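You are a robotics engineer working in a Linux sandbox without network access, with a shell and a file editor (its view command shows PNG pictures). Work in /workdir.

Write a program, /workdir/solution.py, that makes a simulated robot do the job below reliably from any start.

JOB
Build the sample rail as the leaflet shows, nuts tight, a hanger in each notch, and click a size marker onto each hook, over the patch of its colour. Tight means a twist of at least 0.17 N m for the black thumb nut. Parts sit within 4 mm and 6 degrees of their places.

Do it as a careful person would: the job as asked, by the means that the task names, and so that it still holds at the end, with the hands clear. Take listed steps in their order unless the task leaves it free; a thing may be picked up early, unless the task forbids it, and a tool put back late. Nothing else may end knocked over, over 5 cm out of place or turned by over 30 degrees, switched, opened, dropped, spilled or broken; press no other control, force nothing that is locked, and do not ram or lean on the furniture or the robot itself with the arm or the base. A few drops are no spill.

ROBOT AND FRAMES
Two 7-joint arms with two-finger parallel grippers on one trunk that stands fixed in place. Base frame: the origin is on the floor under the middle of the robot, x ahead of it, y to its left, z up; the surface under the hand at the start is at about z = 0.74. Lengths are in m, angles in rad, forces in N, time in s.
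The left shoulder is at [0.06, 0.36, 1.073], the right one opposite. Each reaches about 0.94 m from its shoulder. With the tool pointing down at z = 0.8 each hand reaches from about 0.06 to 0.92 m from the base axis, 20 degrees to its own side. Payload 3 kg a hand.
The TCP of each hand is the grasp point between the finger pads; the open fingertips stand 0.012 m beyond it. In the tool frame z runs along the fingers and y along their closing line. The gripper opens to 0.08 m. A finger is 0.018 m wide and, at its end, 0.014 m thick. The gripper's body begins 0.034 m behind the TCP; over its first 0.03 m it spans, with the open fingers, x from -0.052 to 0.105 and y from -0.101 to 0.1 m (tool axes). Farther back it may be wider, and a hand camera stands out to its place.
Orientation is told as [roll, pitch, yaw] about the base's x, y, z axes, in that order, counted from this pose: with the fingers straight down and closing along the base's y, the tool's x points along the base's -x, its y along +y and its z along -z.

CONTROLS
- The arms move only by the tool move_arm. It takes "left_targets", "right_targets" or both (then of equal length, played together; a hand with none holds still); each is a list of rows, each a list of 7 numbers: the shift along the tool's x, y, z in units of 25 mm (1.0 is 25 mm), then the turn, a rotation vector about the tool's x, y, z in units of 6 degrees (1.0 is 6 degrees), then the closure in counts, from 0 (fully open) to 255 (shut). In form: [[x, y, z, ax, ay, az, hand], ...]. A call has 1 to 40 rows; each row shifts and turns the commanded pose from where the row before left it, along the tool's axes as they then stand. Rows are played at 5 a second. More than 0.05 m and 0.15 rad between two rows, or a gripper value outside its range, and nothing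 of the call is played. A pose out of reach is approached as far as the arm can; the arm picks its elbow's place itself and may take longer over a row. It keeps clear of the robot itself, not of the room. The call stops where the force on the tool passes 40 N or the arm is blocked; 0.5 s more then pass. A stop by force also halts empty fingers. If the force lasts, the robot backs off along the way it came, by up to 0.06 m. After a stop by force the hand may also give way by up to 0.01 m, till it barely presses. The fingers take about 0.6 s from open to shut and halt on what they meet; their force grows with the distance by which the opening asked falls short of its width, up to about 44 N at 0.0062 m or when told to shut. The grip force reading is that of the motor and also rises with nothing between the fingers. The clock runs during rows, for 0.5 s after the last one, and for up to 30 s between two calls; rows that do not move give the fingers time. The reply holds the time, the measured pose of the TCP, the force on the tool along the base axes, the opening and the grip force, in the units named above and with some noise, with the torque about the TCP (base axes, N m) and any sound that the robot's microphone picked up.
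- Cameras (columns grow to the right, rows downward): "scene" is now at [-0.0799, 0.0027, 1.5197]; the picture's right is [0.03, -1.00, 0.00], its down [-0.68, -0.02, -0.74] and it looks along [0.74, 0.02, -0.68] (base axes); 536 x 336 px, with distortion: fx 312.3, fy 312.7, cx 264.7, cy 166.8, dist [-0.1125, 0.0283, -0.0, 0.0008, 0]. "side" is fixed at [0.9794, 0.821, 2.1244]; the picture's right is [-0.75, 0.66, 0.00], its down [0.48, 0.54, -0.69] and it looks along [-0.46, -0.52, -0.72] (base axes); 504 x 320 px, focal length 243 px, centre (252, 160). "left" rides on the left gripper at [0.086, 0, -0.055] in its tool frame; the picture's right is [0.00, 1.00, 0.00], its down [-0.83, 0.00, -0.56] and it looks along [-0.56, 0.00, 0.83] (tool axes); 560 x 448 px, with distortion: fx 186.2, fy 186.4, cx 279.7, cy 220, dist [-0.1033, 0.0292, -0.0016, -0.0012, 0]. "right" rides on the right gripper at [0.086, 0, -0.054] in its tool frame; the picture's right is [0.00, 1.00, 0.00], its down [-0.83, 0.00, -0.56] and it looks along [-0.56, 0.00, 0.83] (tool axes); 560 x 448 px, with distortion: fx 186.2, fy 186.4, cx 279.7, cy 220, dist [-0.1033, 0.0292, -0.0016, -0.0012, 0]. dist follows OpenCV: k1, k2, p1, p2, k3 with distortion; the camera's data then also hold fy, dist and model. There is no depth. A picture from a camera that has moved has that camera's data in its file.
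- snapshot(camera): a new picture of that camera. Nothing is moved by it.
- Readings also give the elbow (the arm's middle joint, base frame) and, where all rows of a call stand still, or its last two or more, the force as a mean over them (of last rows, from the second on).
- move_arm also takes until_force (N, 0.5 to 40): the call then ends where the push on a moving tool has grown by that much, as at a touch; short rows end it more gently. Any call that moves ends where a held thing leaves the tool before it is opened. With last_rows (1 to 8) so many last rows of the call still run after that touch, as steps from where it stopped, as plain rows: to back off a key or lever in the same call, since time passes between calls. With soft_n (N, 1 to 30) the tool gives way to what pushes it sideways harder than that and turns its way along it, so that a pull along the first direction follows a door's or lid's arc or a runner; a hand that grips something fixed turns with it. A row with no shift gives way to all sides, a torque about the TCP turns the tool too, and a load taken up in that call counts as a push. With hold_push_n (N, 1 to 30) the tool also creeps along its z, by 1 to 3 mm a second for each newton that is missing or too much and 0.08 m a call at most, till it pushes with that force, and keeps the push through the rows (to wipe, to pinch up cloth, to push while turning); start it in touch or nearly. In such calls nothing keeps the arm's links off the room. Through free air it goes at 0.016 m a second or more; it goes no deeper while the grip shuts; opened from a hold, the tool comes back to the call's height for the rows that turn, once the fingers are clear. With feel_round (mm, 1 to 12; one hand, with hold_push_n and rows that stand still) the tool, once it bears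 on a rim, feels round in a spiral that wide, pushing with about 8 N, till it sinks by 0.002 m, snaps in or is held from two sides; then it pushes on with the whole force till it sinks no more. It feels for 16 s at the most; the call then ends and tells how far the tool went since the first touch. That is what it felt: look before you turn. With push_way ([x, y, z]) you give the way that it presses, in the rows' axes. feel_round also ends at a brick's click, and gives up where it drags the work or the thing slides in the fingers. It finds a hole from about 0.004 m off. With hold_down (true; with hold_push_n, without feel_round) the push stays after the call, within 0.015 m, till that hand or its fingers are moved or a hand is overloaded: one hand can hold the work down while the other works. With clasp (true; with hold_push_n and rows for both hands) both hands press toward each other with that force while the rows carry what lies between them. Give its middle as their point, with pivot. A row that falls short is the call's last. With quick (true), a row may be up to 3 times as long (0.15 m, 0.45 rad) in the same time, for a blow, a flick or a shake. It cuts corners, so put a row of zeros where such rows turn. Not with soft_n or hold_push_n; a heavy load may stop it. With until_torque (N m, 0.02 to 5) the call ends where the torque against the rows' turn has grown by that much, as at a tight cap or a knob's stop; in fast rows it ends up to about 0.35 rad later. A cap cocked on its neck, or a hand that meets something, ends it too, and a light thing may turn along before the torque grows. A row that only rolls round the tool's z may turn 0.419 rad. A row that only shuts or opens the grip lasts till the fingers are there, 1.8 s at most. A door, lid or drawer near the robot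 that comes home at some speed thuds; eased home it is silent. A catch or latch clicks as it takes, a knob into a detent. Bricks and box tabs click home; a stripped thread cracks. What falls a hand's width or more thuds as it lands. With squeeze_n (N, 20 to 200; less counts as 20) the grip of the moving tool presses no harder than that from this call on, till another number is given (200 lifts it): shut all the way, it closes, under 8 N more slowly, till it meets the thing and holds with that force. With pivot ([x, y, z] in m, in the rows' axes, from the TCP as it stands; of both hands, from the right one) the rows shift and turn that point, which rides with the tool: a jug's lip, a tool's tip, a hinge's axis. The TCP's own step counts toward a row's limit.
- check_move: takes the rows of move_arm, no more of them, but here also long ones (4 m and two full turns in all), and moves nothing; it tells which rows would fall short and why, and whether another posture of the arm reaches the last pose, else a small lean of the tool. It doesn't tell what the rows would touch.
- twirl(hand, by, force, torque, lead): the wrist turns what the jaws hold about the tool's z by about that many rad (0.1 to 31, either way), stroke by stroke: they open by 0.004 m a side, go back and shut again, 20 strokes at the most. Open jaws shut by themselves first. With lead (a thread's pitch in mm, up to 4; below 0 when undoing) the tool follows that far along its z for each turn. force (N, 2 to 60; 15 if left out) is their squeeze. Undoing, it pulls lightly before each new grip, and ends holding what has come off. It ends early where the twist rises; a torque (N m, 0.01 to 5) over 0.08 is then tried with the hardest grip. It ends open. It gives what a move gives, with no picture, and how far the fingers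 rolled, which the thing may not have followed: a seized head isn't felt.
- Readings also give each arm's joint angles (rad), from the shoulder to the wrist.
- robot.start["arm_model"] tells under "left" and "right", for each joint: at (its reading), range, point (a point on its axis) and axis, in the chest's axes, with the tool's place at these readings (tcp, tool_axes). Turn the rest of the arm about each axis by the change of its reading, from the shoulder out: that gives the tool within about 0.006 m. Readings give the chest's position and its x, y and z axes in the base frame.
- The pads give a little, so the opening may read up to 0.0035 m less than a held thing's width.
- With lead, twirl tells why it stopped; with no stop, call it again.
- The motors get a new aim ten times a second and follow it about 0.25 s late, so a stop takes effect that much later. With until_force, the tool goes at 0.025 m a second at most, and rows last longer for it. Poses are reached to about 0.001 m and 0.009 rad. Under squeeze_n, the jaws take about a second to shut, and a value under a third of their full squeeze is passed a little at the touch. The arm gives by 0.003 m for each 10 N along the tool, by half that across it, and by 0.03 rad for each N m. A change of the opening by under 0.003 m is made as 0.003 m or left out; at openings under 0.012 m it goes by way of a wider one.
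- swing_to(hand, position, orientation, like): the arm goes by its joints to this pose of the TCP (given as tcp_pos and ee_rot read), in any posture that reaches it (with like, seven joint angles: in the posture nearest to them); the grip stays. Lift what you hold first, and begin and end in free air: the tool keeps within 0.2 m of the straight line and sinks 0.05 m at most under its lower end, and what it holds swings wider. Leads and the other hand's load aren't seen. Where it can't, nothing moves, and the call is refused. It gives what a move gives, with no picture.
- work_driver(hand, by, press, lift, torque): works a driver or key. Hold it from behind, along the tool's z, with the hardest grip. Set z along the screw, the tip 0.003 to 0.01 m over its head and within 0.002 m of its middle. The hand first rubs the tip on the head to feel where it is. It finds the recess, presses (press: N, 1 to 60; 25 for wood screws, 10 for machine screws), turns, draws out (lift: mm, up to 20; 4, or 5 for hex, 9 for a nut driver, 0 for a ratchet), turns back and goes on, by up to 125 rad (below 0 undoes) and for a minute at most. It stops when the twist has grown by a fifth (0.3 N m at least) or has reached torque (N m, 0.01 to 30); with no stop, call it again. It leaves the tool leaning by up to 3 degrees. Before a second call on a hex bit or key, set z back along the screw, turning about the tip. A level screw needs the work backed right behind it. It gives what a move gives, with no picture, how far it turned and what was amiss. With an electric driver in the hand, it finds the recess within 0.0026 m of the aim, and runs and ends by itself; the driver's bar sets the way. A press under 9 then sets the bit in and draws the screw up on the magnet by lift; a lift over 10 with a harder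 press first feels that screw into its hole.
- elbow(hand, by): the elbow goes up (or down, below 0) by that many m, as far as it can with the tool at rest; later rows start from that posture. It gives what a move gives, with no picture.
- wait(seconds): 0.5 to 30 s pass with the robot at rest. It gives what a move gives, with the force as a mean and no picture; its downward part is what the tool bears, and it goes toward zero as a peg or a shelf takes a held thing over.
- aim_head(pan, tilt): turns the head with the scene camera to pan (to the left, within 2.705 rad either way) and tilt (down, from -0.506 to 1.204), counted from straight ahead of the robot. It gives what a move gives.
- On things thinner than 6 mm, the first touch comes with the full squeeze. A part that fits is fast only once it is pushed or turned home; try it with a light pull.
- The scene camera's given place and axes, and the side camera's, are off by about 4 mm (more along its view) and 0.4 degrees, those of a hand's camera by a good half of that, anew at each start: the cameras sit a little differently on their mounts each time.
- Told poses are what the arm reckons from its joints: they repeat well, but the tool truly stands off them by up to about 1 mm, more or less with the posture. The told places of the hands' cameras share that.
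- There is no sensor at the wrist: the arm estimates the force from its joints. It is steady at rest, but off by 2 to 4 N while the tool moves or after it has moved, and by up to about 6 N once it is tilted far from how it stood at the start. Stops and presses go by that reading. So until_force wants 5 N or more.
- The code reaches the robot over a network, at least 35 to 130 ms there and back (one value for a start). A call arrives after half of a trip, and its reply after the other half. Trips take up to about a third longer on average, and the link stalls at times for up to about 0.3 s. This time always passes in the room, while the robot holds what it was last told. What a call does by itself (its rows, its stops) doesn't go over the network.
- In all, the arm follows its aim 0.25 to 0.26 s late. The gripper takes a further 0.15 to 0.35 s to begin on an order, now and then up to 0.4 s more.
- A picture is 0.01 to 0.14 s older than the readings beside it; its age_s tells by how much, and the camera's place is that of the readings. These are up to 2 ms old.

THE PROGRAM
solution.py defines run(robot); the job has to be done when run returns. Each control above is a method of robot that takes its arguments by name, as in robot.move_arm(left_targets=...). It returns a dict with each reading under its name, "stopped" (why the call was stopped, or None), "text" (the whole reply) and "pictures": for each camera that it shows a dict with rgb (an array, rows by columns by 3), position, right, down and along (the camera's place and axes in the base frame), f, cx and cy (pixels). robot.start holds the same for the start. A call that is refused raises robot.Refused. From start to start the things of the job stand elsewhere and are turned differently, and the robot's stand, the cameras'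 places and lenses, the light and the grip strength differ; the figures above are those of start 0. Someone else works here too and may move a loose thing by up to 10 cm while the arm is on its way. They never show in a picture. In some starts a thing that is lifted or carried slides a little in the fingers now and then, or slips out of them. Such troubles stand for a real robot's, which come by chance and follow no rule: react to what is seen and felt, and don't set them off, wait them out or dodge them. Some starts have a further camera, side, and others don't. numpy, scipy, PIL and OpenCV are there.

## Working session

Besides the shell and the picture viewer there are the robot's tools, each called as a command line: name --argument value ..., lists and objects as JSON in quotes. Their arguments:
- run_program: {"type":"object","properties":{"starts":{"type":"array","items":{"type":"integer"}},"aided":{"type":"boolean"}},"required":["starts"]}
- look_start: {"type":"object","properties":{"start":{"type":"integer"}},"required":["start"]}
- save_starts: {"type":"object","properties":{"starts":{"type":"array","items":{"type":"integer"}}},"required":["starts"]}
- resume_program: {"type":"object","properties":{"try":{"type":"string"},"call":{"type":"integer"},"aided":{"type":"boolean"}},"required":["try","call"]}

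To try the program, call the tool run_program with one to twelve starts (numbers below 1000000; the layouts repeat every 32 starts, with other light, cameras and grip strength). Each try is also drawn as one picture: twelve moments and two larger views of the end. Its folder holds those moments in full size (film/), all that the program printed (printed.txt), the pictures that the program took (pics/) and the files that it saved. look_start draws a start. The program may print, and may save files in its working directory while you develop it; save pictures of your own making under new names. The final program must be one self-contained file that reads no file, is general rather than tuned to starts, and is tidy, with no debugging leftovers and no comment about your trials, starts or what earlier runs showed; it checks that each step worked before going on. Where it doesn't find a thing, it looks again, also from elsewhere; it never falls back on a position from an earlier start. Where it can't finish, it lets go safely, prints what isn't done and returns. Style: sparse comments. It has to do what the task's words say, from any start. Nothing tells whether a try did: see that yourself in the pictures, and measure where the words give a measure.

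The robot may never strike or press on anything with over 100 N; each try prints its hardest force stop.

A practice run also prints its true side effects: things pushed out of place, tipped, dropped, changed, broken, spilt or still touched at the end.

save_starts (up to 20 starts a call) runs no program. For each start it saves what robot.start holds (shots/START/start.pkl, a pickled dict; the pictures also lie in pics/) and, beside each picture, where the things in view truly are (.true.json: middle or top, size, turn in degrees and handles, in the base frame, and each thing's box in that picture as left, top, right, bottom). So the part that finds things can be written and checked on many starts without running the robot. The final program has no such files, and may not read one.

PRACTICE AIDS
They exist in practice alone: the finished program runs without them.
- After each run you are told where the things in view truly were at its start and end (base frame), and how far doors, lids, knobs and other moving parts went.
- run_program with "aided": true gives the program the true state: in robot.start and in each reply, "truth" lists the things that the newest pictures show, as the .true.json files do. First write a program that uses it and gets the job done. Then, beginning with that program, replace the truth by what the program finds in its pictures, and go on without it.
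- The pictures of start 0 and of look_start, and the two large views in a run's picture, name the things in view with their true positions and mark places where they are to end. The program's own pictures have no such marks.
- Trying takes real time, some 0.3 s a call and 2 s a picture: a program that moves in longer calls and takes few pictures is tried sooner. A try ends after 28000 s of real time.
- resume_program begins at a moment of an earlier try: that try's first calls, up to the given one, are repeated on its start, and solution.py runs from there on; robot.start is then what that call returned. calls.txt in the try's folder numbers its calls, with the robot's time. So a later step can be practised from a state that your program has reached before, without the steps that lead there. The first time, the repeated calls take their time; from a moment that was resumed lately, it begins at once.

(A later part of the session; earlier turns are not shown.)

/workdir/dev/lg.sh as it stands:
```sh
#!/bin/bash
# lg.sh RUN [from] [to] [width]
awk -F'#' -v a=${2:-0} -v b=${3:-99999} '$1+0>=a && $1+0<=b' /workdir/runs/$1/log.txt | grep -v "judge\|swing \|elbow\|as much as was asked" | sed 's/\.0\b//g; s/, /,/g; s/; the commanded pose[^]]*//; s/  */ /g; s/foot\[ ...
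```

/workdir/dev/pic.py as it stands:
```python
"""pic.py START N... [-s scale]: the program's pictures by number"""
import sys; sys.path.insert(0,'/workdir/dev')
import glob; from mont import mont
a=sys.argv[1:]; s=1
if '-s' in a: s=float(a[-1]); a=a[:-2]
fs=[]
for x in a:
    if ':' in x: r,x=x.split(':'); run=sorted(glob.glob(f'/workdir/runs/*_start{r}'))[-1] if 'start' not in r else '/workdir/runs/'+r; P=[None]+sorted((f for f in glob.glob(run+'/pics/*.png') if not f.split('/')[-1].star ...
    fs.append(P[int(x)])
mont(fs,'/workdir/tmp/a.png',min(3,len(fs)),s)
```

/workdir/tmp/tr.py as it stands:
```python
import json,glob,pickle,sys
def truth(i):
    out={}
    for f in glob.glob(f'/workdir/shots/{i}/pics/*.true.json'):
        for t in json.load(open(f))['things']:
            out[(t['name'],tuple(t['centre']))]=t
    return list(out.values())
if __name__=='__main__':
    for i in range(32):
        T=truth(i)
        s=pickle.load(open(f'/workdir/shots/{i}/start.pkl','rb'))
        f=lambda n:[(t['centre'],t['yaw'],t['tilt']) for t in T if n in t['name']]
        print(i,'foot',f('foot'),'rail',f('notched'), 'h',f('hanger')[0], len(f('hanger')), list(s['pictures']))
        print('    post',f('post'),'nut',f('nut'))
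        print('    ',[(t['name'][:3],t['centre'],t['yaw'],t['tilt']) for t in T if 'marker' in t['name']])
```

run_program --starts '[514,522,523,525,526,527,531,532,534,537,539,542]' --aided true

```text
start 514: the program ran to its end; ended at 1564 s after 777 calls; force stops 0; side effects: none; picture: runs/048_start514/film.png
truly, at the start (base frame, m): rail foot middle [0.72, 0.043, 0.759], turned -88.0 degrees; rail post middle [0.752, -0.251, 0.765], turned -92.0 degrees; rail post middle [0.75, -0.299, 0.765], turned -92.0 degrees; notched rail middle [0.795, -0.204, 0.765], turned -2.0 degrees; small hanger middle [0.829, 0.453, 0.812], turned -10.0 degrees; small hanger middle [0.823, 0.417, 0.812], turned -10.0 degrees; small hanger middle [0.816, 0.382, 0.812], turned -10.0 degrees; small hanger middle [0.81, 0.346, 0.812], turned -10.0 degrees; small hanger middle [0.803, 0.311, 0.812], turned -10.0 degrees; small hanger middle [0.797, 0.276, 0.812], turned -10.0 degrees; black thumb nut middle [0.904, -0.253, 0.754], turned 178.0 degrees; black thumb nut middle [0.807, -0.385, 0.754], turned -18.0 degrees; yellow size marker middle [0.8, -0.339, 0.756], turned -90.0 degrees; orange size marker middle [0.631, -0.304, 0.756], turned 37.0 degrees; red size marker middle [0.871, -0.359, 0.758], turned -2.0 degrees; purple size marker middle [0.768, -0.41, 0.75], turned -162.0 degrees
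truly, at the end (base frame, m): rail foot middle [0.7, 0.041, 0.759], turned -80.0 degrees; rail post middle [0.675, 0.187, 0.842], turned 8.0 degrees; rail post middle [0.725, -0.105, 0.842], turned 8.0 degrees; notched rail middle [0.7, 0.042, 0.918], turned 100.0 degrees; small hanger middle [0.683, 0.139, 0.872], turned 10.0 degrees; small hanger middle [0.69, 0.101, 0.872], turned 10.0 degrees; small hanger middle [0.697, 0.062, 0.872], turned 10.0 degrees; small hanger middle [0.704, 0.021, 0.872], turned 10.0 degrees; small hanger middle [0.711, -0.017, 0.872], turned 10.0 degrees; small hanger middle [0.718, -0.057, 0.872], turned 10.0 degrees; black thumb nut middle [0.675, 0.187, 0.929], turned -168.0 degrees; black thumb nut middle [0.725, -0.105, 0.929], turned -65.0 degrees; yellow size marker middle [0.683, 0.139, 0.94], turned -170.0 degrees; orange size marker middle [0.69, 0.101, 0.94], turned -169.0 degrees; red size marker middle [0.697, 0.062, 0.94], turned 10.0 degrees; purple size marker middle [0.704, 0.021, 0.94], turned 10.0 degrees
JUDGE OK 1.4 2 0

start 522: the program ran to its end; ended at 2132 s after 1026 calls; force stops 0; side effects: none; picture: runs/048_start522/film.png
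truly, at the start (base frame, m): rail foot middle [0.689, -0.064, 0.759], turned -104.0 degrees; rail post middle [0.713, -0.35, 0.765], turned -90.0 degrees; rail post middle [0.713, -0.398, 0.765], turned -90.0 degrees; notched rail middle [0.755, -0.302, 0.765], turned 0.0 degrees; small hanger middle [0.712, 0.37, 0.812], turned 3.0 degrees; small hanger middle [0.714, 0.334, 0.812], turned 3.0 degrees; small hanger middle [0.716, 0.298, 0.812], turned 3.0 degrees; small hanger middle [0.717, 0.262, 0.812], turned 3.0 degrees; small hanger middle [0.719, 0.226, 0.812], turned 3.0 degrees; small hanger middle [0.721, 0.19, 0.812], turned 3.0 degrees; black thumb nut middle [0.865, -0.348, 0.754], turned 180.0 degrees; black thumb nut middle [0.844, -0.391, 0.754], turned 9.0 degrees; yellow size marker middle [0.643, -0.492, 0.754], turned 118.0 degrees; orange size marker middle [0.578, -0.382, 0.753], turned 135.0 degrees; red size marker middle [0.879, -0.472, 0.756], turned 42.0 degrees; purple size marker middle [0.694, -0.5, 0.752], turned 80.0 degrees
truly, at the end (base frame, m): rail foot middle [0.643, -0.029, 0.759], turned 86.0 degrees; rail post middle [0.634, -0.177, 0.842], turned -5.0 degrees; rail post middle [0.652, 0.119, 0.842], turned -5.0 degrees; notched rail middle [0.642, -0.028, 0.918], turned 87.0 degrees; small hanger middle [0.648, 0.074, 0.872], turned 176.0 degrees; small hanger middle [0.645, 0.032, 0.872], turned 176.0 degrees; small hanger middle [0.643, -0.008, 0.872], turned 177.0 degrees; small hanger middle [0.641, -0.048, 0.872], turned 177.0 degrees; small hanger middle [0.638, -0.088, 0.872], turned 177.0 degrees; small hanger middle [0.636, -0.127, 0.872], turned 177.0 degrees; black thumb nut middle [0.634, -0.177, 0.929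], turned 163.0 degrees; black thumb nut middle [0.652, 0.119, 0.929], turned 27.0 degrees; yellow size marker middle [0.636, -0.127, 0.94], turned 176.0 degrees; orange size marker middle [0.638, -0.088, 0.94], turned 177.0 degrees; red size marker middle [0.641, -0.048, 0.94], turned -3.0 degrees; purple size marker middle [0.644, -0.008, 0.94], turned 177.0 degrees
JUDGE OK 3.8 1 1

start 523: the program ran to its end; ended at 2025 s after 1066 calls; force stops 0; side effects: none; picture: runs/048_start523/film.png
truly, at the start (base frame, m): rail foot middle [0.754, -0.061, 0.759], turned -82.0 degrees; rail post middle [0.703, -0.347, 0.765], turned -90.0 degrees; rail post middle [0.703, -0.395, 0.765], turned -90.0 degrees; notched rail middle [0.745, -0.299, 0.765], turned 0.0 degrees; small hanger middle [0.777, 0.362, 0.812], turned -19.0 degrees; small hanger middle [0.766, 0.328, 0.812], turned -19.0 degrees; small hanger middle [0.754, 0.294, 0.812], turned -19.0 degrees; small hanger middle [0.743, 0.26, 0.812], turned -19.0 degrees; small hanger middle [0.731, 0.226, 0.812], turned -19.0 degrees; small hanger middle [0.72, 0.192, 0.812], turned -19.0 degrees; black thumb nut middle [0.843, -0.345, 0.754], turned 8.0 degrees; black thumb nut middle [0.855, -0.398, 0.754], turned -180.0 degrees; yellow size marker middle [0.668, -0.5, 0.751], turned -146.0 degrees; orange size marker middle [0.586, -0.473, 0.756], turned -17.0 degrees; red size marker middle [0.777, -0.495, 0.753], turned -122.0 degrees; purple size marker middle [0.664, -0.452, 0.758], turned 0.0 degrees
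truly, at the end (base frame, m): rail foot middle [0.646, -0.01, 0.759], turned 93.0 degrees; rail post middle [0.654, -0.158, 0.842], turned 2.0 degrees; rail post middle [0.639, 0.138, 0.842], turned 2.0 degrees; notched rail middle [0.647, -0.01, 0.918], turned 93.0 degrees; small hanger middle [0.641, 0.091, 0.872], turned -177.0 degrees; small hanger middle [0.644, 0.05, 0.872], turned -177.0 degrees; small hanger middle [0.646, 0.01, 0.872], turned -177.0 degrees; small hanger middle [0.648, -0.029, 0.872], turned -177.0 degrees; small hanger middle [0.65, -0.07, 0.872], turned -177.0 degrees; small hanger middle [0.652, -0.109, 0.872], turned -177.0 degrees; black thumb nut middle [0.654, -0.158, 0.929], turned -38.0 degrees; black thumb nut middle [0.639, 0.138, 0.929], turned -104.0 degrees; yellow size marker middle [0.653, -0.109, 0.94], turned -177.0 degrees; orange size marker middle [0.65, -0.07, 0.94], turned 3.0 degrees; red size marker middle [0.648, -0.029, 0.94], turned -177.0 degrees; purple size marker middle [0.646, 0.01, 0.94], turned 3.0 degrees
JUDGE OK 2.0 1 1

start 525: the program ran to its end; ended at 2143 s after 1044 calls; force stops 0; side effects: none; picture: runs/048_start525/film.png
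truly, at the start (base frame, m): rail foot middle [0.758, 0.043, 0.759], turned 125.0 degrees; rail post middle [0.717, -0.252, 0.765], turned -87.0 degrees; rail post middle [0.72, -0.3, 0.765], turned -87.0 degrees; notched rail middle [0.757, -0.202, 0.765], turned 3.0 degrees; small hanger middle [0.743, 0.461, 0.812], turned 17.0 degrees; small hanger middle [0.754, 0.427, 0.812], turned 17.0 degrees; small hanger middle [0.764, 0.392, 0.812], turned 17.0 degrees; small hanger middle [0.775, 0.358, 0.812], turned 17.0 degrees; small hanger middle [0.785, 0.324, 0.812], turned 17.0 degrees; small hanger middle [0.796, 0.289, 0.812], turned 17.0 degrees; black thumb nut middle [0.869, -0.243, 0.754], turned -177.0 degrees; black thumb nut middle [0.851, -0.301, 0.754], turned -35.0 degrees; yellow size marker middle [0.791, -0.354, 0.758], turned 3.0 degrees; orange size marker middle [0.582, -0.261, 0.753], turned 55.0 degrees; red size marker middle [0.845, -0.351, 0.758], turned 3.0 degrees; purple size marker middle [0.732, -0.353, 0.756], turned -128.0 degrees
truly, at the end (base frame, m): rail foot middle [0.67, 0.025, 0.759], turned 85.0 degrees; rail post middle [0.657, -0.122, 0.842], turned -7.0 degrees; rail post middle [0.683, 0.172, 0.842], turned -97.0 degrees; notched rail middle [0.67, 0.026, 0.918], turned 85.0 degrees; small hanger middle [0.68, 0.126, 0.872], turned 175.0 degrees; small hanger middle [0.676, 0.085, 0.872], turned 175.0 degrees; small hanger middle [0.673, 0.045, 0.872], turned 174.0 degrees; small hanger middle [0.669, 0.007, 0.872], turned 175.0 degrees; small hanger middle [0.666, -0.034, 0.872], turned 175.0 degrees; small hanger middle [0.662, -0.075, 0.872], turned 175.0 degrees; black thumb nut middle [0.658, -0.122,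 0.929], turned 137.0 degrees; black thumb nut middle [0.683, 0.172, 0.929], turned 8.0 degrees; yellow size marker middle [0.662, -0.075, 0.94], turned -5.0 degrees; orange size marker middle [0.666, -0.034, 0.94], turned -5.0 degrees; red size marker middle [0.669, 0.007, 0.94], turned -5.0 degrees; purple size marker middle [0.673, 0.045, 0.94], turned 174.0 degrees
JUDGE OK 2.1 2 3

start 526: the program ran to its end; ended at 1943 s after 971 calls; force stops 0; side effects: none; picture: runs/048_start526/film.png
truly, at the start (base frame, m): rail foot middle [0.74, -0.055, 0.759], turned 136.0 degrees; rail post middle [0.713, -0.35, 0.765], turned -90.0 degrees; rail post middle [0.713, -0.398, 0.765], turned -90.0 degrees; notched rail middle [0.755, -0.302, 0.765], turned 0.0 degrees; small hanger middle [0.756, 0.369, 0.812], turned -11.0 degrees; small hanger middle [0.749, 0.334, 0.812], turned -11.0 degrees; small hanger middle [0.742, 0.298, 0.812], turned -11.0 degrees; small hanger middle [0.735, 0.263, 0.812], turned -11.0 degrees; small hanger middle [0.728, 0.228, 0.812], turned -11.0 degrees; small hanger middle [0.721, 0.192, 0.812], turned -11.0 degrees; black thumb nut middle [0.865, -0.348, 0.754], turned 180.0 degrees; black thumb nut middle [0.877, -0.439, 0.754], turned -22.0 degrees; yellow size marker middle [0.644, -0.457, 0.756], turned -173.0 degrees; orange size marker middle [0.599, -0.475, 0.756], turned -18.0 degrees; red size marker middle [0.77, -0.445, 0.756], turned 39.0 degrees; purple size marker middle [0.703, -0.497, 0.753], turned -141.0 degrees
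truly, at the end (base frame, m): rail foot middle [0.652, -0.011, 0.759], turned 89.0 degrees; rail post middle [0.649, -0.158, 0.842], turned -3.0 degrees; rail post middle [0.656, 0.137, 0.842], turned -3.0 degrees; notched rail middle [0.652, -0.011, 0.918], turned 89.0 degrees; small hanger middle [0.655, 0.089, 0.872], turned 179.0 degrees; small hanger middle [0.654, 0.05, 0.872], turned 179.0 degrees; small hanger middle [0.653, 0.01, 0.872], turned 179.0 degrees; small hanger middle [0.652, -0.03, 0.872], turned 180.0 degrees; small hanger middle [0.651, -0.07, 0.872], turned 179.0 degrees; small hanger middle [0.65, -0.11, 0.872], turned 179.0 degrees; black thumb nut middle [0.649, -0.158, 0.929], turned -135.0 degrees; black thumb nut middle [0.656, 0.137, 0.929], turned 57.0 degrees; yellow size marker middle [0.65, -0.11, 0.94], turned 179.0 degrees; orange size marker middle [0.651, -0.07, 0.94], turned -1.0 degrees; red size marker middle [0.652, -0.03, 0.94], turned 0.0 degrees; purple size marker middle [0.653, 0.01, 0.94], turned 179.0 degrees
JUDGE OK 1.4 2 1

start 527: the program ran to its end; ended at 1804 s after 940 calls; force stops 0; side effects: none; picture: runs/048_start527/film.png
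truly, at the start (base frame, m): rail foot middle [0.767, 0.088, 0.759], turned -60.0 degrees; rail post middle [0.713, -0.2, 0.765], turned -90.0 degrees; rail post middle [0.713, -0.248, 0.765], turned -90.0 degrees; notched rail middle [0.755, -0.152, 0.765], turned 0.0 degrees; small hanger middle [0.813, 0.486, 0.812], turned -1.0 degrees; small hanger middle [0.813, 0.45, 0.812], turned -1.0 degrees; small hanger middle [0.812, 0.414, 0.812], turned -1.0 degrees; small hanger middle [0.812, 0.378, 0.812], turned -1.0 degrees; small hanger middle [0.812, 0.342, 0.812], turned -1.0 degrees; small hanger middle [0.811, 0.306, 0.812], turned -1.0 degrees; black thumb nut middle [0.865, -0.198, 0.754], turned 180.0 degrees; black thumb nut middle [0.895, -0.254, 0.754], turned 49.0 degrees; yellow size marker middle [0.782, -0.305, 0.758], turned 0.0 degrees; orange size marker middle [0.62, -0.305, 0.758], turned 0.0 degrees; red size marker middle [0.836, -0.305, 0.758], turned 0.0 degrees; purple size marker middle [0.724, -0.285, 0.756], turned 15.0 degrees
truly, at the end (base frame, m): rail foot middle [0.666, 0.065, 0.759], turned 96.0 degrees; rail post middle [0.681, -0.082, 0.842], turned 4.0 degrees; rail post middle [0.652, 0.213, 0.842], turned -86.0 degrees; notched rail middle [0.666, 0.067, 0.918], turned 96.0 degrees; small hanger middle [0.656, 0.166, 0.872], turned -173.0 degrees; small hanger middle [0.66, 0.125, 0.872], turned -174.0 degrees; small hanger middle [0.664, 0.085, 0.872], turned -174.0 degrees; small hanger middle [0.668, 0.046, 0.872], turned -174.0 degrees; small hanger middle [0.672, 0.007, 0.872], turned -174.0 degrees; small hanger middle [0.676, -0.033, 0.872], turned -175.0 degrees; black thumb nut middle [0.681, -0.082,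 0.929], turned 104.0 degrees; black thumb nut middle [0.652, 0.213, 0.929], turned 95.0 degrees; yellow size marker middle [0.676, -0.033, 0.94], turned 5.0 degrees; orange size marker middle [0.672, 0.007, 0.94], turned 6.0 degrees; red size marker middle [0.668, 0.046, 0.94], turned 6.0 degrees; purple size marker middle [0.664, 0.085, 0.94], turned 6.0 degrees
JUDGE OK 2.0 2 0

start 531: the program ran to its end; ended at 2020 s after 1064 calls; force stops 0; side effects: none; picture: runs/048_start531/film.png
truly, at the start (base frame, m): rail foot middle [0.734, -0.055, 0.759], turned 57.0 degrees; rail post middle [0.718, -0.343, 0.765], turned -92.0 degrees; rail post middle [0.716, -0.391, 0.765], turned -92.0 degrees; notched rail middle [0.762, -0.297, 0.765], turned -2.0 degrees; small hanger middle [0.737, 0.353, 0.812], turned 9.0 degrees; small hanger middle [0.742, 0.318, 0.812], turned 9.0 degrees; small hanger middle [0.748, 0.282, 0.812], turned 9.0 degrees; small hanger middle [0.753, 0.247, 0.812], turned 9.0 degrees; small hanger middle [0.759, 0.211, 0.812], turned 9.0 degrees; small hanger middle [0.764, 0.176, 0.812], turned 9.0 degrees; black thumb nut middle [0.87, -0.348, 0.754], turned 178.0 degrees; black thumb nut middle [0.808, -0.495, 0.746], turned -72.0 degrees; yellow size marker middle [0.898, -0.43, 0.756], turned 83.0 degrees; orange size marker middle [0.621, -0.444, 0.758], turned -2.0 degrees; red size marker middle [0.836, -0.453, 0.758], turned -2.0 degrees; purple size marker middle [0.679, -0.468, 0.756], turned -65.0 degrees
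truly, at the end (base frame, m): rail foot middle [0.643, -0.054, 0.759], turned 87.0 degrees; rail post middle [0.635, -0.201, 0.842], turned -5.0 degrees; rail post middle [0.652, 0.094, 0.842], turned -4.0 degrees; notched rail middle [0.642, -0.053, 0.918], turned 87.0 degrees; small hanger middle [0.648, 0.046, 0.872], turned 177.0 degrees; small hanger middle [0.645, 0.006, 0.872], turned 177.0 degrees; small hanger middle [0.644, -0.034, 0.872], turned 177.0 degrees; small hanger middle [0.641, -0.073, 0.872], turned 177.0 degrees; small hanger middle [0.64, -0.113, 0.872], turned 177.0 degrees; small hanger middle [0.637, -0.154, 0.872], turned 177.0 degrees; black thumb nut middle [0.635, -0.201, 0.929], turned 122.0 degrees; black thumb nut middle [0.652, 0.093, 0.929], turned 110.0 degrees; yellow size marker middle [0.637, -0.154, 0.94], turned -3.0 degrees; orange size marker middle [0.64, -0.113, 0.94], turned -3.0 degrees; red size marker middle [0.641, -0.073, 0.94], turned -3.0 degrees; purple size marker middle [0.644, -0.034, 0.94], turned 177.0 degrees
JUDGE OK 1.5 2 1

start 532: the program ran to its end; ended at 1853 s after 961 calls; force stops 0; side effects: none; picture: runs/048_start532/film.png
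truly, at the start (base frame, m): rail foot middle [0.756, 0.102, 0.759], turned 176.0 degrees; rail post middle [0.694, -0.21, 0.765], turned -85.0 degrees; rail post middle [0.698, -0.258, 0.765], turned -85.0 degrees; notched rail middle [0.693, -0.148, 0.765], turned -171.0 degrees; small hanger middle [0.789, 0.513, 0.812], turned -19.0 degrees; small hanger middle [0.777, 0.479, 0.812], turned -19.0 degrees; small hanger middle [0.765, 0.445, 0.812], turned -19.0 degrees; small hanger middle [0.753, 0.411, 0.812], turned -19.0 degrees; small hanger middle [0.742, 0.377, 0.812], turned -19.0 degrees; small hanger middle [0.73, 0.342, 0.812], turned -19.0 degrees; black thumb nut middle [0.822, -0.193, 0.754], turned 14.0 degrees; black thumb nut middle [0.875, -0.191, 0.754], turned -71.0 degrees; yellow size marker middle [0.772, -0.309, 0.758], turned 5.0 degrees; orange size marker middle [0.611, -0.323, 0.758], turned 5.0 degrees; red size marker middle [0.866, -0.292, 0.756], turned -65.0 degrees; purple size marker middle [0.657, -0.302, 0.756], turned 5.0 degrees
truly, at the end (base frame, m): rail foot middle [0.637, 0.056, 0.759], turned 84.0 degrees; rail post middle [0.622, -0.092, 0.842], turned -8.0 degrees; rail post middle [0.652, 0.203, 0.842], turned -8.0 degrees; notched rail middle [0.637, 0.056, 0.918], turned -95.0 degrees; small hanger middle [0.646, 0.155, 0.872], turned 175.0 degrees; small hanger middle [0.643, 0.116, 0.872], turned 175.0 degrees; small hanger middle [0.639, 0.076, 0.872], turned 175.0 degrees; small hanger middle [0.635, 0.036, 0.872], turned 175.0 degrees; small hanger middle [0.632, -0.002, 0.872], turned 174.0 degrees; small hanger middle [0.628, -0.043, 0.872], turned 175.0 degrees; black thumb nut middle [0.622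, -0.092, 0.929], turned -67.0 degrees; black thumb nut middle [0.652, 0.203, 0.929], turned -86.0 degrees; yellow size marker middle [0.628, -0.043, 0.94], turned -5.0 degrees; orange size marker middle [0.632, -0.002, 0.94], turned -6.0 degrees; red size marker middle [0.635, 0.036, 0.94], turned 175.0 degrees; purple size marker middle [0.639, 0.076, 0.94], turned -5.0 degrees
JUDGE OK 2.1 2 0

start 534: the program ran to its end; ended at 1818 s after 936 calls; force stops 0; side effects: none; picture: runs/048_start534/film.png
truly, at the start (base frame, m): rail foot middle [0.746, 0.077, 0.759], turned 159.0 degrees; rail post middle [0.705, -0.139, 0.765], turned -90.0 degrees; rail post middle [0.705, -0.187, 0.765], turned -90.0 degrees; notched rail middle [0.747, -0.091, 0.765], turned 0.0 degrees; small hanger middle [0.7, 0.567, 0.812], turned 16.0 degrees; small hanger middle [0.709, 0.533, 0.812], turned 16.0 degrees; small hanger middle [0.719, 0.498, 0.812], turned 16.0 degrees; small hanger middle [0.729, 0.463, 0.812], turned 16.0 degrees; small hanger middle [0.738, 0.428, 0.812], turned 16.0 degrees; small hanger middle [0.748, 0.394, 0.812], turned 16.0 degrees; black thumb nut middle [0.837, -0.252, 0.754], turned -152.0 degrees; black thumb nut middle [0.857, -0.192, 0.754], turned 180.0 degrees; yellow size marker middle [0.851, -0.153, 0.756], turned -94.0 degrees; orange size marker middle [0.612, -0.225, 0.756], turned -105.0 degrees; red size marker middle [0.882, -0.271, 0.756], turned 2.0 degrees; purple size marker middle [0.698, -0.293, 0.748], turned 179.0 degrees
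truly, at the end (base frame, m): rail foot middle [0.631, 0.131, 0.759], turned 99.0 degrees; rail post middle [0.655, -0.015, 0.842], turned 8.0 degrees; rail post middle [0.607, 0.277, 0.842], turned -82.0 degrees; notched rail middle [0.631, 0.13, 0.918], turned 99.0 degrees; small hanger middle [0.614, 0.229, 0.872], turned -170.0 degrees; small hanger middle [0.62, 0.19, 0.872], turned -170.0 degrees; small hanger middle [0.628, 0.15, 0.872], turned -171.0 degrees; small hanger middle [0.634, 0.112, 0.872], turned -170.0 degrees; small hanger middle [0.64, 0.073, 0.872], turned -170.0 degrees; small hanger middle [0.647, 0.032, 0.872], turned -171.0 degrees; black thumb nut middle [0.607, 0.276, 0.929], turned -45.0 degrees; black thumb nut middle [0.655, -0.015, 0.929], turned 163.0 degrees; yellow size marker middle [0.647, 0.032, 0.94], turned -170.0 degrees; orange size marker middle [0.64, 0.073, 0.94], turned -171.0 degrees; red size marker middle [0.634, 0.112, 0.94], turned 10.0 degrees; purple size marker middle [0.628, 0.15, 0.94], turned -171.0 degrees
JUDGE OK 1.6 1 1

start 537: the program ran to its end; ended at 2229 s after 1024 calls; force stops 0; side effects: none; picture: runs/048_start537/film.png
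truly, at the start (base frame, m): rail foot middle [0.65, 0.039, 0.759], turned 86.0 degrees; rail post middle [0.713, -0.25, 0.765], turned -90.0 degrees; rail post middle [0.713, -0.298, 0.765], turned -90.0 degrees; notched rail middle [0.755, -0.202, 0.765], turned 0.0 degrees; small hanger middle [0.779, 0.464, 0.812], turned -18.0 degrees; small hanger middle [0.768, 0.429, 0.812], turned -18.0 degrees; small hanger middle [0.756, 0.395, 0.812], turned -18.0 degrees; small hanger middle [0.745, 0.361, 0.812], turned -18.0 degrees; small hanger middle [0.734, 0.327, 0.812], turned -18.0 degrees; small hanger middle [0.722, 0.293, 0.812], turned -18.0 degrees; black thumb nut middle [0.865, -0.248, 0.754], turned 180.0 degrees; black thumb nut middle [0.865, -0.302, 0.754], turned 180.0 degrees; yellow size marker middle [0.734, -0.409, 0.75], turned 7.0 degrees; orange size marker middle [0.926, -0.372, 0.754], turned 108.0 degrees; red size marker middle [0.836, -0.355, 0.758], turned 0.0 degrees; purple size marker middle [0.674, -0.355, 0.758], turned 0.0 degrees
truly, at the end (base frame, m): rail foot middle [0.646, 0.012, 0.759], turned 86.0 degrees; rail post middle [0.637, -0.136, 0.842], turned -5.0 degrees; rail post middle [0.657, 0.16, 0.842], turned -5.0 degrees; notched rail middle [0.646, 0.011, 0.918], turned 86.0 degrees; small hanger middle [0.653, 0.113, 0.872], turned 175.0 degrees; small hanger middle [0.651, 0.073, 0.872], turned 176.0 degrees; small hanger middle [0.648, 0.033, 0.872], turned 176.0 degrees; small hanger middle [0.644, -0.008, 0.872], turned 176.0 degrees; small hanger middle [0.642, -0.048, 0.872], turned 176.0 degrees; small hanger middle [0.639, -0.088, 0.872], turned 177.0 degrees; black thumb nut middle [0.637, -0.136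, 0.929], turned 125.0 degrees; black thumb nut middle [0.657, 0.16, 0.929], turned -128.0 degrees; yellow size marker middle [0.639, -0.088, 0.94], turned -3.0 degrees; orange size marker middle [0.926, -0.372, 0.754], turned 108.0 degrees; red size marker middle [0.645, -0.008, 0.94], turned -4.0 degrees; purple size marker middle [0.648, 0.033, 0.94], turned -4.0 degrees
JUDGE ['orange[-304.0, -306.0, -186.0]a68t117'] 1.4 1 9

start 539: the program ran to its end; ended at 1875 s after 912 calls; force stops 0; side effects: none; picture: runs/048_start539/film.png
truly, at the start (base frame, m): rail foot middle [0.744, 0.056, 0.759], turned 146.0 degrees; rail post middle [0.713, -0.25, 0.765], turned -90.0 degrees; rail post middle [0.713, -0.298, 0.765], turned -90.0 degrees; notched rail middle [0.755, -0.202, 0.765], turned 0.0 degrees; small hanger middle [0.731, 0.45, 0.812], turned -12.0 degrees; small hanger middle [0.724, 0.415, 0.812], turned -12.0 degrees; small hanger middle [0.716, 0.38, 0.812], turned -12.0 degrees; small hanger middle [0.709, 0.345, 0.812], turned -12.0 degrees; small hanger middle [0.702, 0.31, 0.812], turned -12.0 degrees; small hanger middle [0.694, 0.274, 0.812], turned -12.0 degrees; black thumb nut middle [0.837, -0.243, 0.754], turned 37.0 degrees; black thumb nut middle [0.875, -0.395, 0.748], turned -132.0 degrees; yellow size marker middle [0.725, -0.337, 0.756], turned 168.0 degrees; orange size marker middle [0.622, -0.339, 0.756], turned -130.0 degrees; red size marker middle [0.799, -0.365, 0.756], turned -40.0 degrees; purple size marker middle [0.674, -0.355, 0.758], turned 0.0 degrees
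truly, at the end (base frame, m): rail foot middle [0.648, 0.062, 0.759], turned 97.0 degrees; rail post middle [0.667, -0.084, 0.842], turned 6.0 degrees; rail post middle [0.629, 0.209, 0.842], turned 6.0 degrees; notched rail middle [0.648, 0.061, 0.918], turned 98.0 degrees; small hanger middle [0.634, 0.162, 0.872], turned -172.0 degrees; small hanger middle [0.639, 0.123, 0.872], turned -172.0 degrees; small hanger middle [0.645, 0.082, 0.872], turned -172.0 degrees; small hanger middle [0.651, 0.044, 0.872], turned -172.0 degrees; small hanger middle [0.656, 0.003, 0.872], turned -172.0 degrees; small hanger middle [0.661, -0.037, 0.872], turned -172.0 degrees; black thumb nut middle [0.667, -0.084, 0.929], turned 21.0 degrees; black thumb nut middle [0.629, 0.209, 0.929], turned 6.0 degrees; yellow size marker middle [0.661, -0.037, 0.94], turned -172.0 degrees; orange size marker middle [0.656, 0.003, 0.94], turned -172.0 degrees; red size marker middle [0.651, 0.044, 0.94], turned 7.0 degrees; purple size marker middle [0.646, 0.082, 0.94], turned 8.0 degrees
JUDGE OK 2.2 1 0

start 542: the program ran to its end; ended at 1898 s after 964 calls; force stops 0; side effects: none; picture: runs/048_start542/film.png
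truly, at the start (base frame, m): rail foot middle [0.754, 0.007, 0.759], turned 152.0 degrees; rail post middle [0.713, -0.25, 0.765], turned -90.0 degrees; rail post middle [0.713, -0.298, 0.765], turned -90.0 degrees; notched rail middle [0.755, -0.202, 0.765], turned 0.0 degrees; small hanger middle [0.746, 0.468, 0.812], turned 15.0 degrees; small hanger middle [0.755, 0.433, 0.812], turned 15.0 degrees; small hanger middle [0.764, 0.398, 0.812], turned 15.0 degrees; small hanger middle [0.773, 0.363, 0.812], turned 15.0 degrees; small hanger middle [0.782, 0.329, 0.812], turned 15.0 degrees; small hanger middle [0.791, 0.294, 0.812], turned 15.0 degrees; black thumb nut middle [0.739, -0.342, 0.754], turned -23.0 degrees; black thumb nut middle [0.875, -0.243, 0.754], turned 70.0 degrees; yellow size marker middle [0.782, -0.355, 0.758], turned 0.0 degrees; orange size marker middle [0.603, -0.356, 0.756], turned 47.0 degrees; red size marker middle [0.836, -0.355, 0.758], turned 0.0 degrees; purple size marker middle [0.653, -0.341, 0.756], turned -161.0 degrees
truly, at the end (base frame, m): rail foot middle [0.666, 0.041, 0.759], turned 90.0 degrees; rail post middle [0.665, -0.107, 0.842], turned -2.0 degrees; rail post middle [0.666, 0.19, 0.842], turned -2.0 degrees; notched rail middle [0.665, 0.041, 0.918], turned 90.0 degrees; small hanger middle [0.665, 0.141, 0.872], turned 179.0 degrees; small hanger middle [0.665, 0.102, 0.872], turned 180.0 degrees; small hanger middle [0.665, 0.061, 0.872], turned 180.0 degrees; small hanger middle [0.665, 0.023, 0.872], turned 180.0 degrees; small hanger middle [0.665, -0.018, 0.872], turned -180.0 degrees; small hanger middle [0.665, -0.057, 0.872], turned 179.0 degrees; black thumb nut middle [0.666, 0.19,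 0.929], turned 22.0 degrees; black thumb nut middle [0.665, -0.107, 0.929], turned 83.0 degrees; yellow size marker middle [0.665, -0.057, 0.94], turned -1.0 degrees; orange size marker middle [0.665, -0.018, 0.94], turned 0.0 degrees; red size marker middle [0.665, 0.023, 0.94], turned 0.0 degrees; purple size marker middle [0.665, 0.061, 0.94], turned -180.0 degrees
JUDGE OK 2.2 2 3
```

```bash
cd /workdir; dev/lg.sh 048_start537 0 99999 170 | grep 'orange\|!!\|== marker 1' | grep -v survey | head -24; grep judge runs/048_start522/log.txt | cut -d' ' -f5- | tr -s ' ' | tr '\n' ';'; echo; dev/lg.sh 048_start522 0 99999 130 | sed -n '/== review/,$p'; for s in 522 523 525 526 531 534 542; do echo "-- $s"; dev/lg.sh 048_start$s 0 99999 140 | grep '!!'; done
```

```text
237#152p31 !! post 2 - the post does not go into its seat
1154#501p91 !! hanger 3 - the left arm was stopped: stopped in row 3 (left hand): the held thing left the tool
1459#673p128 == marker 1 cpu177 [0.2,0]
1468#677p130 refit 2 s0.67 c0.8 orange [927,-372,754] err[0.5,0.4,0.2] y107.9 t116.6 /y108 t117
1468#677p130 handover orange [926.5,-371.6,754.2] [116.9,-9.1,107.9]
1468#677p130 !! marker 1 - no grip on the orange will do
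1524#692p135 == marker 1 cpu210 [0.2,-0.1]
1533#696p137 refit 2 s0.65 c0.8 orange [926,-372,755] err[0.4,0.3,0.6] y107.4 t117.1 /y108 t117
1533#696p137 handover orange [926.4,-371.7,754.6] [117.5,-8.6,107.4]
1533#696p137 !! marker 1 - no grip on the orange will do
1721#785p158 refit 2 s0.61 c0.6 orange [929,-372,755] err[3.2,-0.2,0.7] y119.2 t115.2 /y108 t117
1902#886p178 == marker 1 cpu275 [0.1,-0.2]
1912#890p180 refit 2 s0.65 c0.1 orange [928,-370,754] err[1.7,2.1,0.2] y-172.2 t86.8 /y108 t117
1918#894p181 refit 3 s0.75 c1.4 orange [926,-371,754] err[0.4,0.6,0.2] y107.9 t117.9 /y108 t117
1918#894p181 handover orange [926.4,-371.4,754.2] [118.3,-9,107.9]
1918#894p181 !! marker 1 - no grip on the orange will do
1969#909p186 == marker 1 cpu305 [0,-0.1]
1978#913p188 refit 2 s0.62 c0.1 orange [928,-370,754] err[2,2,0.2] y7.5 t86.6 /y108 t117
1982#915p189 refit 3 s0.68 c1.3 orange [926,-371,755] err[-0.4,1,1.2] y114.4 t114.9 /y108 t117
1982#915p189 handover orange [925.6,-371,755.2] [115.5,-12.1,114.4]
1982#915p189 !! marker 1 - no grip on the orange will do
2034#931p194 == marker 1 cpu333 [-0,-0.1]
2044#935p196 refit 2 s0.64 c0.2 orange [925,-371,755] err[-1,0.9,1.4] y49.7 t70.4 /y108 t117
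2047#937p197 refit 3 s0.71 c1.3 orange [925,-371,755] err[-0.8,0.9,1.3] y114.6 t115.8 /y108 t117
post [-0.3 -1.3 0. ] 1 0;nut [-0.3 -1.3 0. ] 0 0;post [0.3 1.3 0. ] 1 0;nut [0.3 1.3 0. ] 0 0;rail [0.9 1.1 0. ] 1 0;hanger0 [1.8 0.1 0. ] 1 0;yellow [1.8 0.1 0. ] 0 0;hanger1 [0.8 0.9 0. ] 1 0;orange [0.8 0.9 0. ] 1 0;hanger2 [0.9 0.7 0. ] 1 0;red [0.9 0.7 0. ] 1 0;hanger3 [0.9 1.5 0. ] 1 0;purple [1. 0.5 0. ] 1 0;hanger4 [1. 2.3 0. ] 0 0;hanger5 [3.1 2.2 0. ] 0 0;
2079#980p191 == review cpu254 [-0.2,-0.1]
2088#984p193 refit 2 s0.71 nut [634,-177,929] err[-0.5,-0.4,-0] y-0.1 t3.9 /y163 t0
2088#984p193 refine 2 s0.74 foot [642,-30,760] err[-1,-0.8,0.5] y86.3 t0 /y86 t0
2088#984p193 straighten 1 False [-147.8 -1. 189. ]
2102#991p195 refit 2 s0.63 nut [652,119,929] err[-0,0.1,0] y29.9 t2 /y27 t0
2102#991p195 refine 2 s0.66 foot [643,-28,760] err[0.1,1.1,0.5] y86.4 t0 /y86 t0
2102#991p195 straighten 2 False [147.3 0.4 189. ]
2112#996p197 refit 2 s0.45 rail [642,-28,918] err[0.2,-0.3,-0.2] y86.4 t0 /y87 t0
2114#999p199 refine 1 s0.67 hanger [636,-128,872] err[0.1,-0.6,-0.5] y176.6 t0.6 /y177 t0
2114#1000p200 refine 1 s0.73 c1 yellow [638,-127,939] err[1.9,-0.1,-1.3] y176.8 t4.1 /y176 t0
2116#1003p202 refine 1 s0.64 hanger [637,-89,872] err[-0.7,-0.6,-0.5] y176.3 t0.5 /y177 t0
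2116#1004p203 refine 1 s0.74 c1 orange [639,-88,938] err[1.4,0.3,-2] y176.8 t0.7 /y177 t0
2119#1007p205 refine 1 s0.65 hanger [641,-49,872] err[-0.2,-0.7,-0.5] y176.5 t0.4 /y177 t0
2119#1008p206 refine 1 s0.73 c1 red [643,-48,938] err[1.6,0.3,-2] y176.5 t0.7 /y-3 t0
2121#1011p208 refine 1 s0.66 hanger [643,-8,872] err[0.2,-0.5,-0.5] y176.8 t0.4 /y177 t0
2121#1012p209 refine 1 s0.68 c1 purple [645,-7,938] err[0.7,0.7,-1.9] y176.7 t1.4 /y177 t0
2123#1015p211 refine 1 s0.73 hanger [645,32,872] err[-0.5,-0.3,-0.5] y176.3 t0.3 /y176 t0
2123#1016p212 refine 1 s0.69 c0.9 blue [646,33,938] err[1,0.7,-1.8] y176.5 t0.8 /y176 t0
2125#1019p214 refine 1 s0.74 hanger [648,73,872] err[0.2,-1,-0.5] y176.4 t0.2 /y176 t0
2125#1020p215 refine 1 s0.68 c1 green [649.6,74.2,938.3] y175.9 t1
2132#1023p215 end cpu263
-- 522
582#296p61 !! nut 1 - the nut is not where it should be
-- 523
826#393p68 !! nut 2 - the nut is not where it should be
-- 525
287#140p29 !! post 2 - the right arm was stopped: stopped in row 1 (right hand): the held thing left the tool
769#321p66 !! nut 2 - the right arm was stopped: stopped in row 5 (right hand): the held thing left the tool
893#373p81 !! nut 2 - the nut is not where it should be
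-- 526
1182#501p88 !! marker 0 - the yellow is not where it should be
-- 531
186#87p18 !! post 1 - the right arm was stopped: stopped in row 4 (right hand): the held thing left the tool
-- 534
1682#831p161 !! marker 5 - the green is not between the pads
-- 542
966#384p68 !! hanger 0 - the left arm was stopped: stopped in row 35 (left hand): the held thing left the tool
1128#471p87 !! hanger 2 - the left arm was stopped: stopped in row 29 (left hand): the held thing left the tool
1700#828p160 !! marker 5 - the green is not where it should be
```

```bash
cd /workdir/dev; python pic.py 537:129 130 181 -s 1.0; cat why2.py | head -40; sed -n '/^def explain/,/^def \|^if __name/p' dry.py | head -30; cd ..; dev/lg.sh 048_start537 130 290 170 | cut -c1-170 | head -30
```

```text
from replay import *
def why2(job,h,grips):
    S=job.scene
    for arm in job.body.arms:
        C=collections.Counter(); 
        room,q,F=arm.chain.solve([g.pose for g in grips]); room2,_,F2=arm.chain.solve([g.pose@shift(z=-HOVER) for g in grips])
        for g,r,r2,f in zip(grips,room,room2,F):
            if not g.fits: C['self']+=1; continue
            c=min((clearance(gripper(g.pose,g.opening),[(t.shape,t.pose)]),t.name) for t in S.things if t is not h)
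            if c[0]<-.0005: C['table' if clearance(gripper(g.pose,g.opening),[(NUT,shift(z=3))])<=c[0] else c[1]]+=1; continue
            if min(r,r2)<.04: C['reach']+=1; continue
            c=min((clearance([(FOREARM,f)],[(t.shape,t.pose)]),t.name) for t in S.things if t is not h)
            if c[0]<.012: C['fore '+c[1]]+=1; continue
            if job.tightness([g.pose@shift(z=-b) for b in(.012,.026,HOVER)],g.opening,S.others(h))==np.inf: C['backing']+=1; continue
            with imagined(arm,opening=g.opening): w=job.route(arm,g.pose@shift(z=-HOVER))
            C['ok' if w else 'no way']+=1
        print(arm.side,dict(C))
if __name__=='__main__':
  for run,t in(('038_start429',1010),('038_start430',1140),('037_start335',1980)):
    job=revive(run,t); S=job.scene; h=[x for x in S.loose('hanger') if not x.stands][0]; print(run,show(h.pose),h.centre.round(3),S.the('leaflet').pose[:3,3].round(3),S.the('foot').pose[:3,3].round(3))
    for a in job.body.arms: job.park(a)
    why2(job,h,frame_grips(h,job.scene))
def explain():
    @wrapm(Worker,'pick')
    def _(old,s,t,grips,goals,views=(),also=(),aids=()):
        try: return old(s,t,grips,goals,views,also,aids)
        except Trouble as e:
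            if 'no grip' in str(e): why(s,t,grips,goals,also)
            raise
    @wrapm(Worker,'travel')
    def _(old,s,arm,goal,*a):
        try: return old(s,arm,goal,*a)
        except Trouble:
            print(' route',arm.held and arm.held.name,ftool(arm,arm.aim),'->',ftool(arm,goal)); O=s.obstacles(arm)
            for h in(0.95,1.04,1.13):
                up,over=s.raised(arm,arm.aim,h),s.raised(arm,goal,h)
                for nm,a,b in(('up',arm.aim,up),('across',up,over),('down',over,goal)):
                    P=arm.way(a,b,.015,.1); r,q,f=arm.chain.solve(P)
                    print('   ',h,nm,f'room{r.min():.2f} jump{np.abs(np.diff(q,axis=0)).max(initial=0):.1f} tool{min(clearance(arm.pieces(p),O) for p in P)*1e3:.0f} fore{min(clearance([(FOREARM,x)],O) for x in f)*1e3:.0f}',end=';')
                print()
            raise
136#60p16 refit 2 s0.74 foot [647,11,760] err[0.7,-0.6,0.5] y86.1 t0 /y86 t0
149#66p18 refit 2 s0.82 post [713,-298,765] err[0,-0.2,0] y40.7 t90 /y-90 t90
155#69p19 refine 3 s0.83 post [713,-298,765] err[0.1,-0.2,0] y40.7 t90 /y-90 t90
159#72p19 grasp gap17.6 31.3 r[766,-298,772] lean[0,20] spin0
161#73p19 picked [0. 1. 0.] [ 0. 0. 146.] tilt20 -> r[656,152,895] lean[70,-5] spin86 cpu0.7
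168#75p20 hold [0.77 0.66] gap17.6 d[-0.5,0.1,-0][0.1,-1.8,-0.3] post [657,161,893] err[0.6,2.9,0.8] y85.8 t1.6 /y-5 t0 | before [0.3,1.1,0.3]
175#82p21 hold [0.75 0.76] gap17.6 d[0,0,0][0,0,0] post [657,159,877] err[0.2,3.9,0.3] y85.9 t0.1 /y-4 t2 | before [0.2,3.9,0.3]
181#89p22 hold [0.76 0.76] gap17.6 d[0,0,0][0,0,0] post [656,162,877] err[0.2,3.7,0.2] y85.9 t0.2 /y-4 t2 | before [0.2,3.7,0.2]
187#96p23 hold [0.77 0.77] gap17.6 d[0,0,0][0,0,0] post [656,156,877] err[0,4.1,0.3] y86.3 t0.2 /y-4 t2 | before [0,4.1,0.3]
194#103p24 hold [0.77 0.78] gap17.6 d[0,0,0][0,0,0] post [655,159,878] err[0.5,4.2,0.5] y86.3 t0.4 /y-4 t2 | before [0.5,4.2,0.5]
200#110p25 hold [0.75 0.75] gap17.6 d[0,0,0][0,0,0] post [658,159,877] err[0.5,3.9,0.1] y86.3 t0.4 /y-4 t2 | before [0.5,3.9,0.1]
206#117p26 hold [0.73 0.75] gap17.6 d[0,0,0][0,0,0] post [657,163,878] err[-0.1,4,0.8] y85.7 t0.3 /y-5 t3 | before [-0.1,4,0.8]
212#124p27 hold [0.76 0.77] gap17.6 d[0,0,0][0,0,0] post [656,156,877] err[0.2,3.6,0.3] y86.3 t0.3 /y-4 t2 | before [0.2,3.6,0.3]
219#131p28 hold [0.76 0.77] gap17.6 d[0,0,0][0,0,0] post [654,161,878] err[0.2,4,0.5] y86.3 t0.3 /y-4 t3 | before [0.2,4,0.5]
225#138p29 hold [0.75 0.76] gap17.6 d[0,0,0][0,0,0] post [658,157,877] err[0.5,4.3,0.2] y85.9 t0.3 /y-4 t3 | before [0.5,4.3,0.2]
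231#145p30 hold [0.74 0.76] gap17.6 d[0,0,0][0,0,0] post [659,161,877] err[0.5,3.8,0.2] y86.2 t0.3 /y-4 t3 | before [0.5,3.8,0.2]
237#152p31 hold [0.74 0.75] gap17.6 d[0,0,0][0,0,0] post [655,157,877] err[0.8,3.9,0.1] y86 t0.3 /y-4 t3 | before [0.8,3.9,0.1]
237#152p31 !! post 2 - the post does not go into its seat
247#155p32 hold [0.78 0.77] gap17.6 d[0,0,0][0,0,0] post [713,-299,795] err[-0.3,0.4,-2.8] y100.5 t90 /y-90 t93 | before [-0.3,0.4,-2.8]
280#175p37 survey 0.549  hang[736,327,812] hang[723,293,812] hang[758,395,812] hang[770,429,812] hang[747,361,812] hang[781,464,812] post[713,-298,766] rail[756,-202,766]
```

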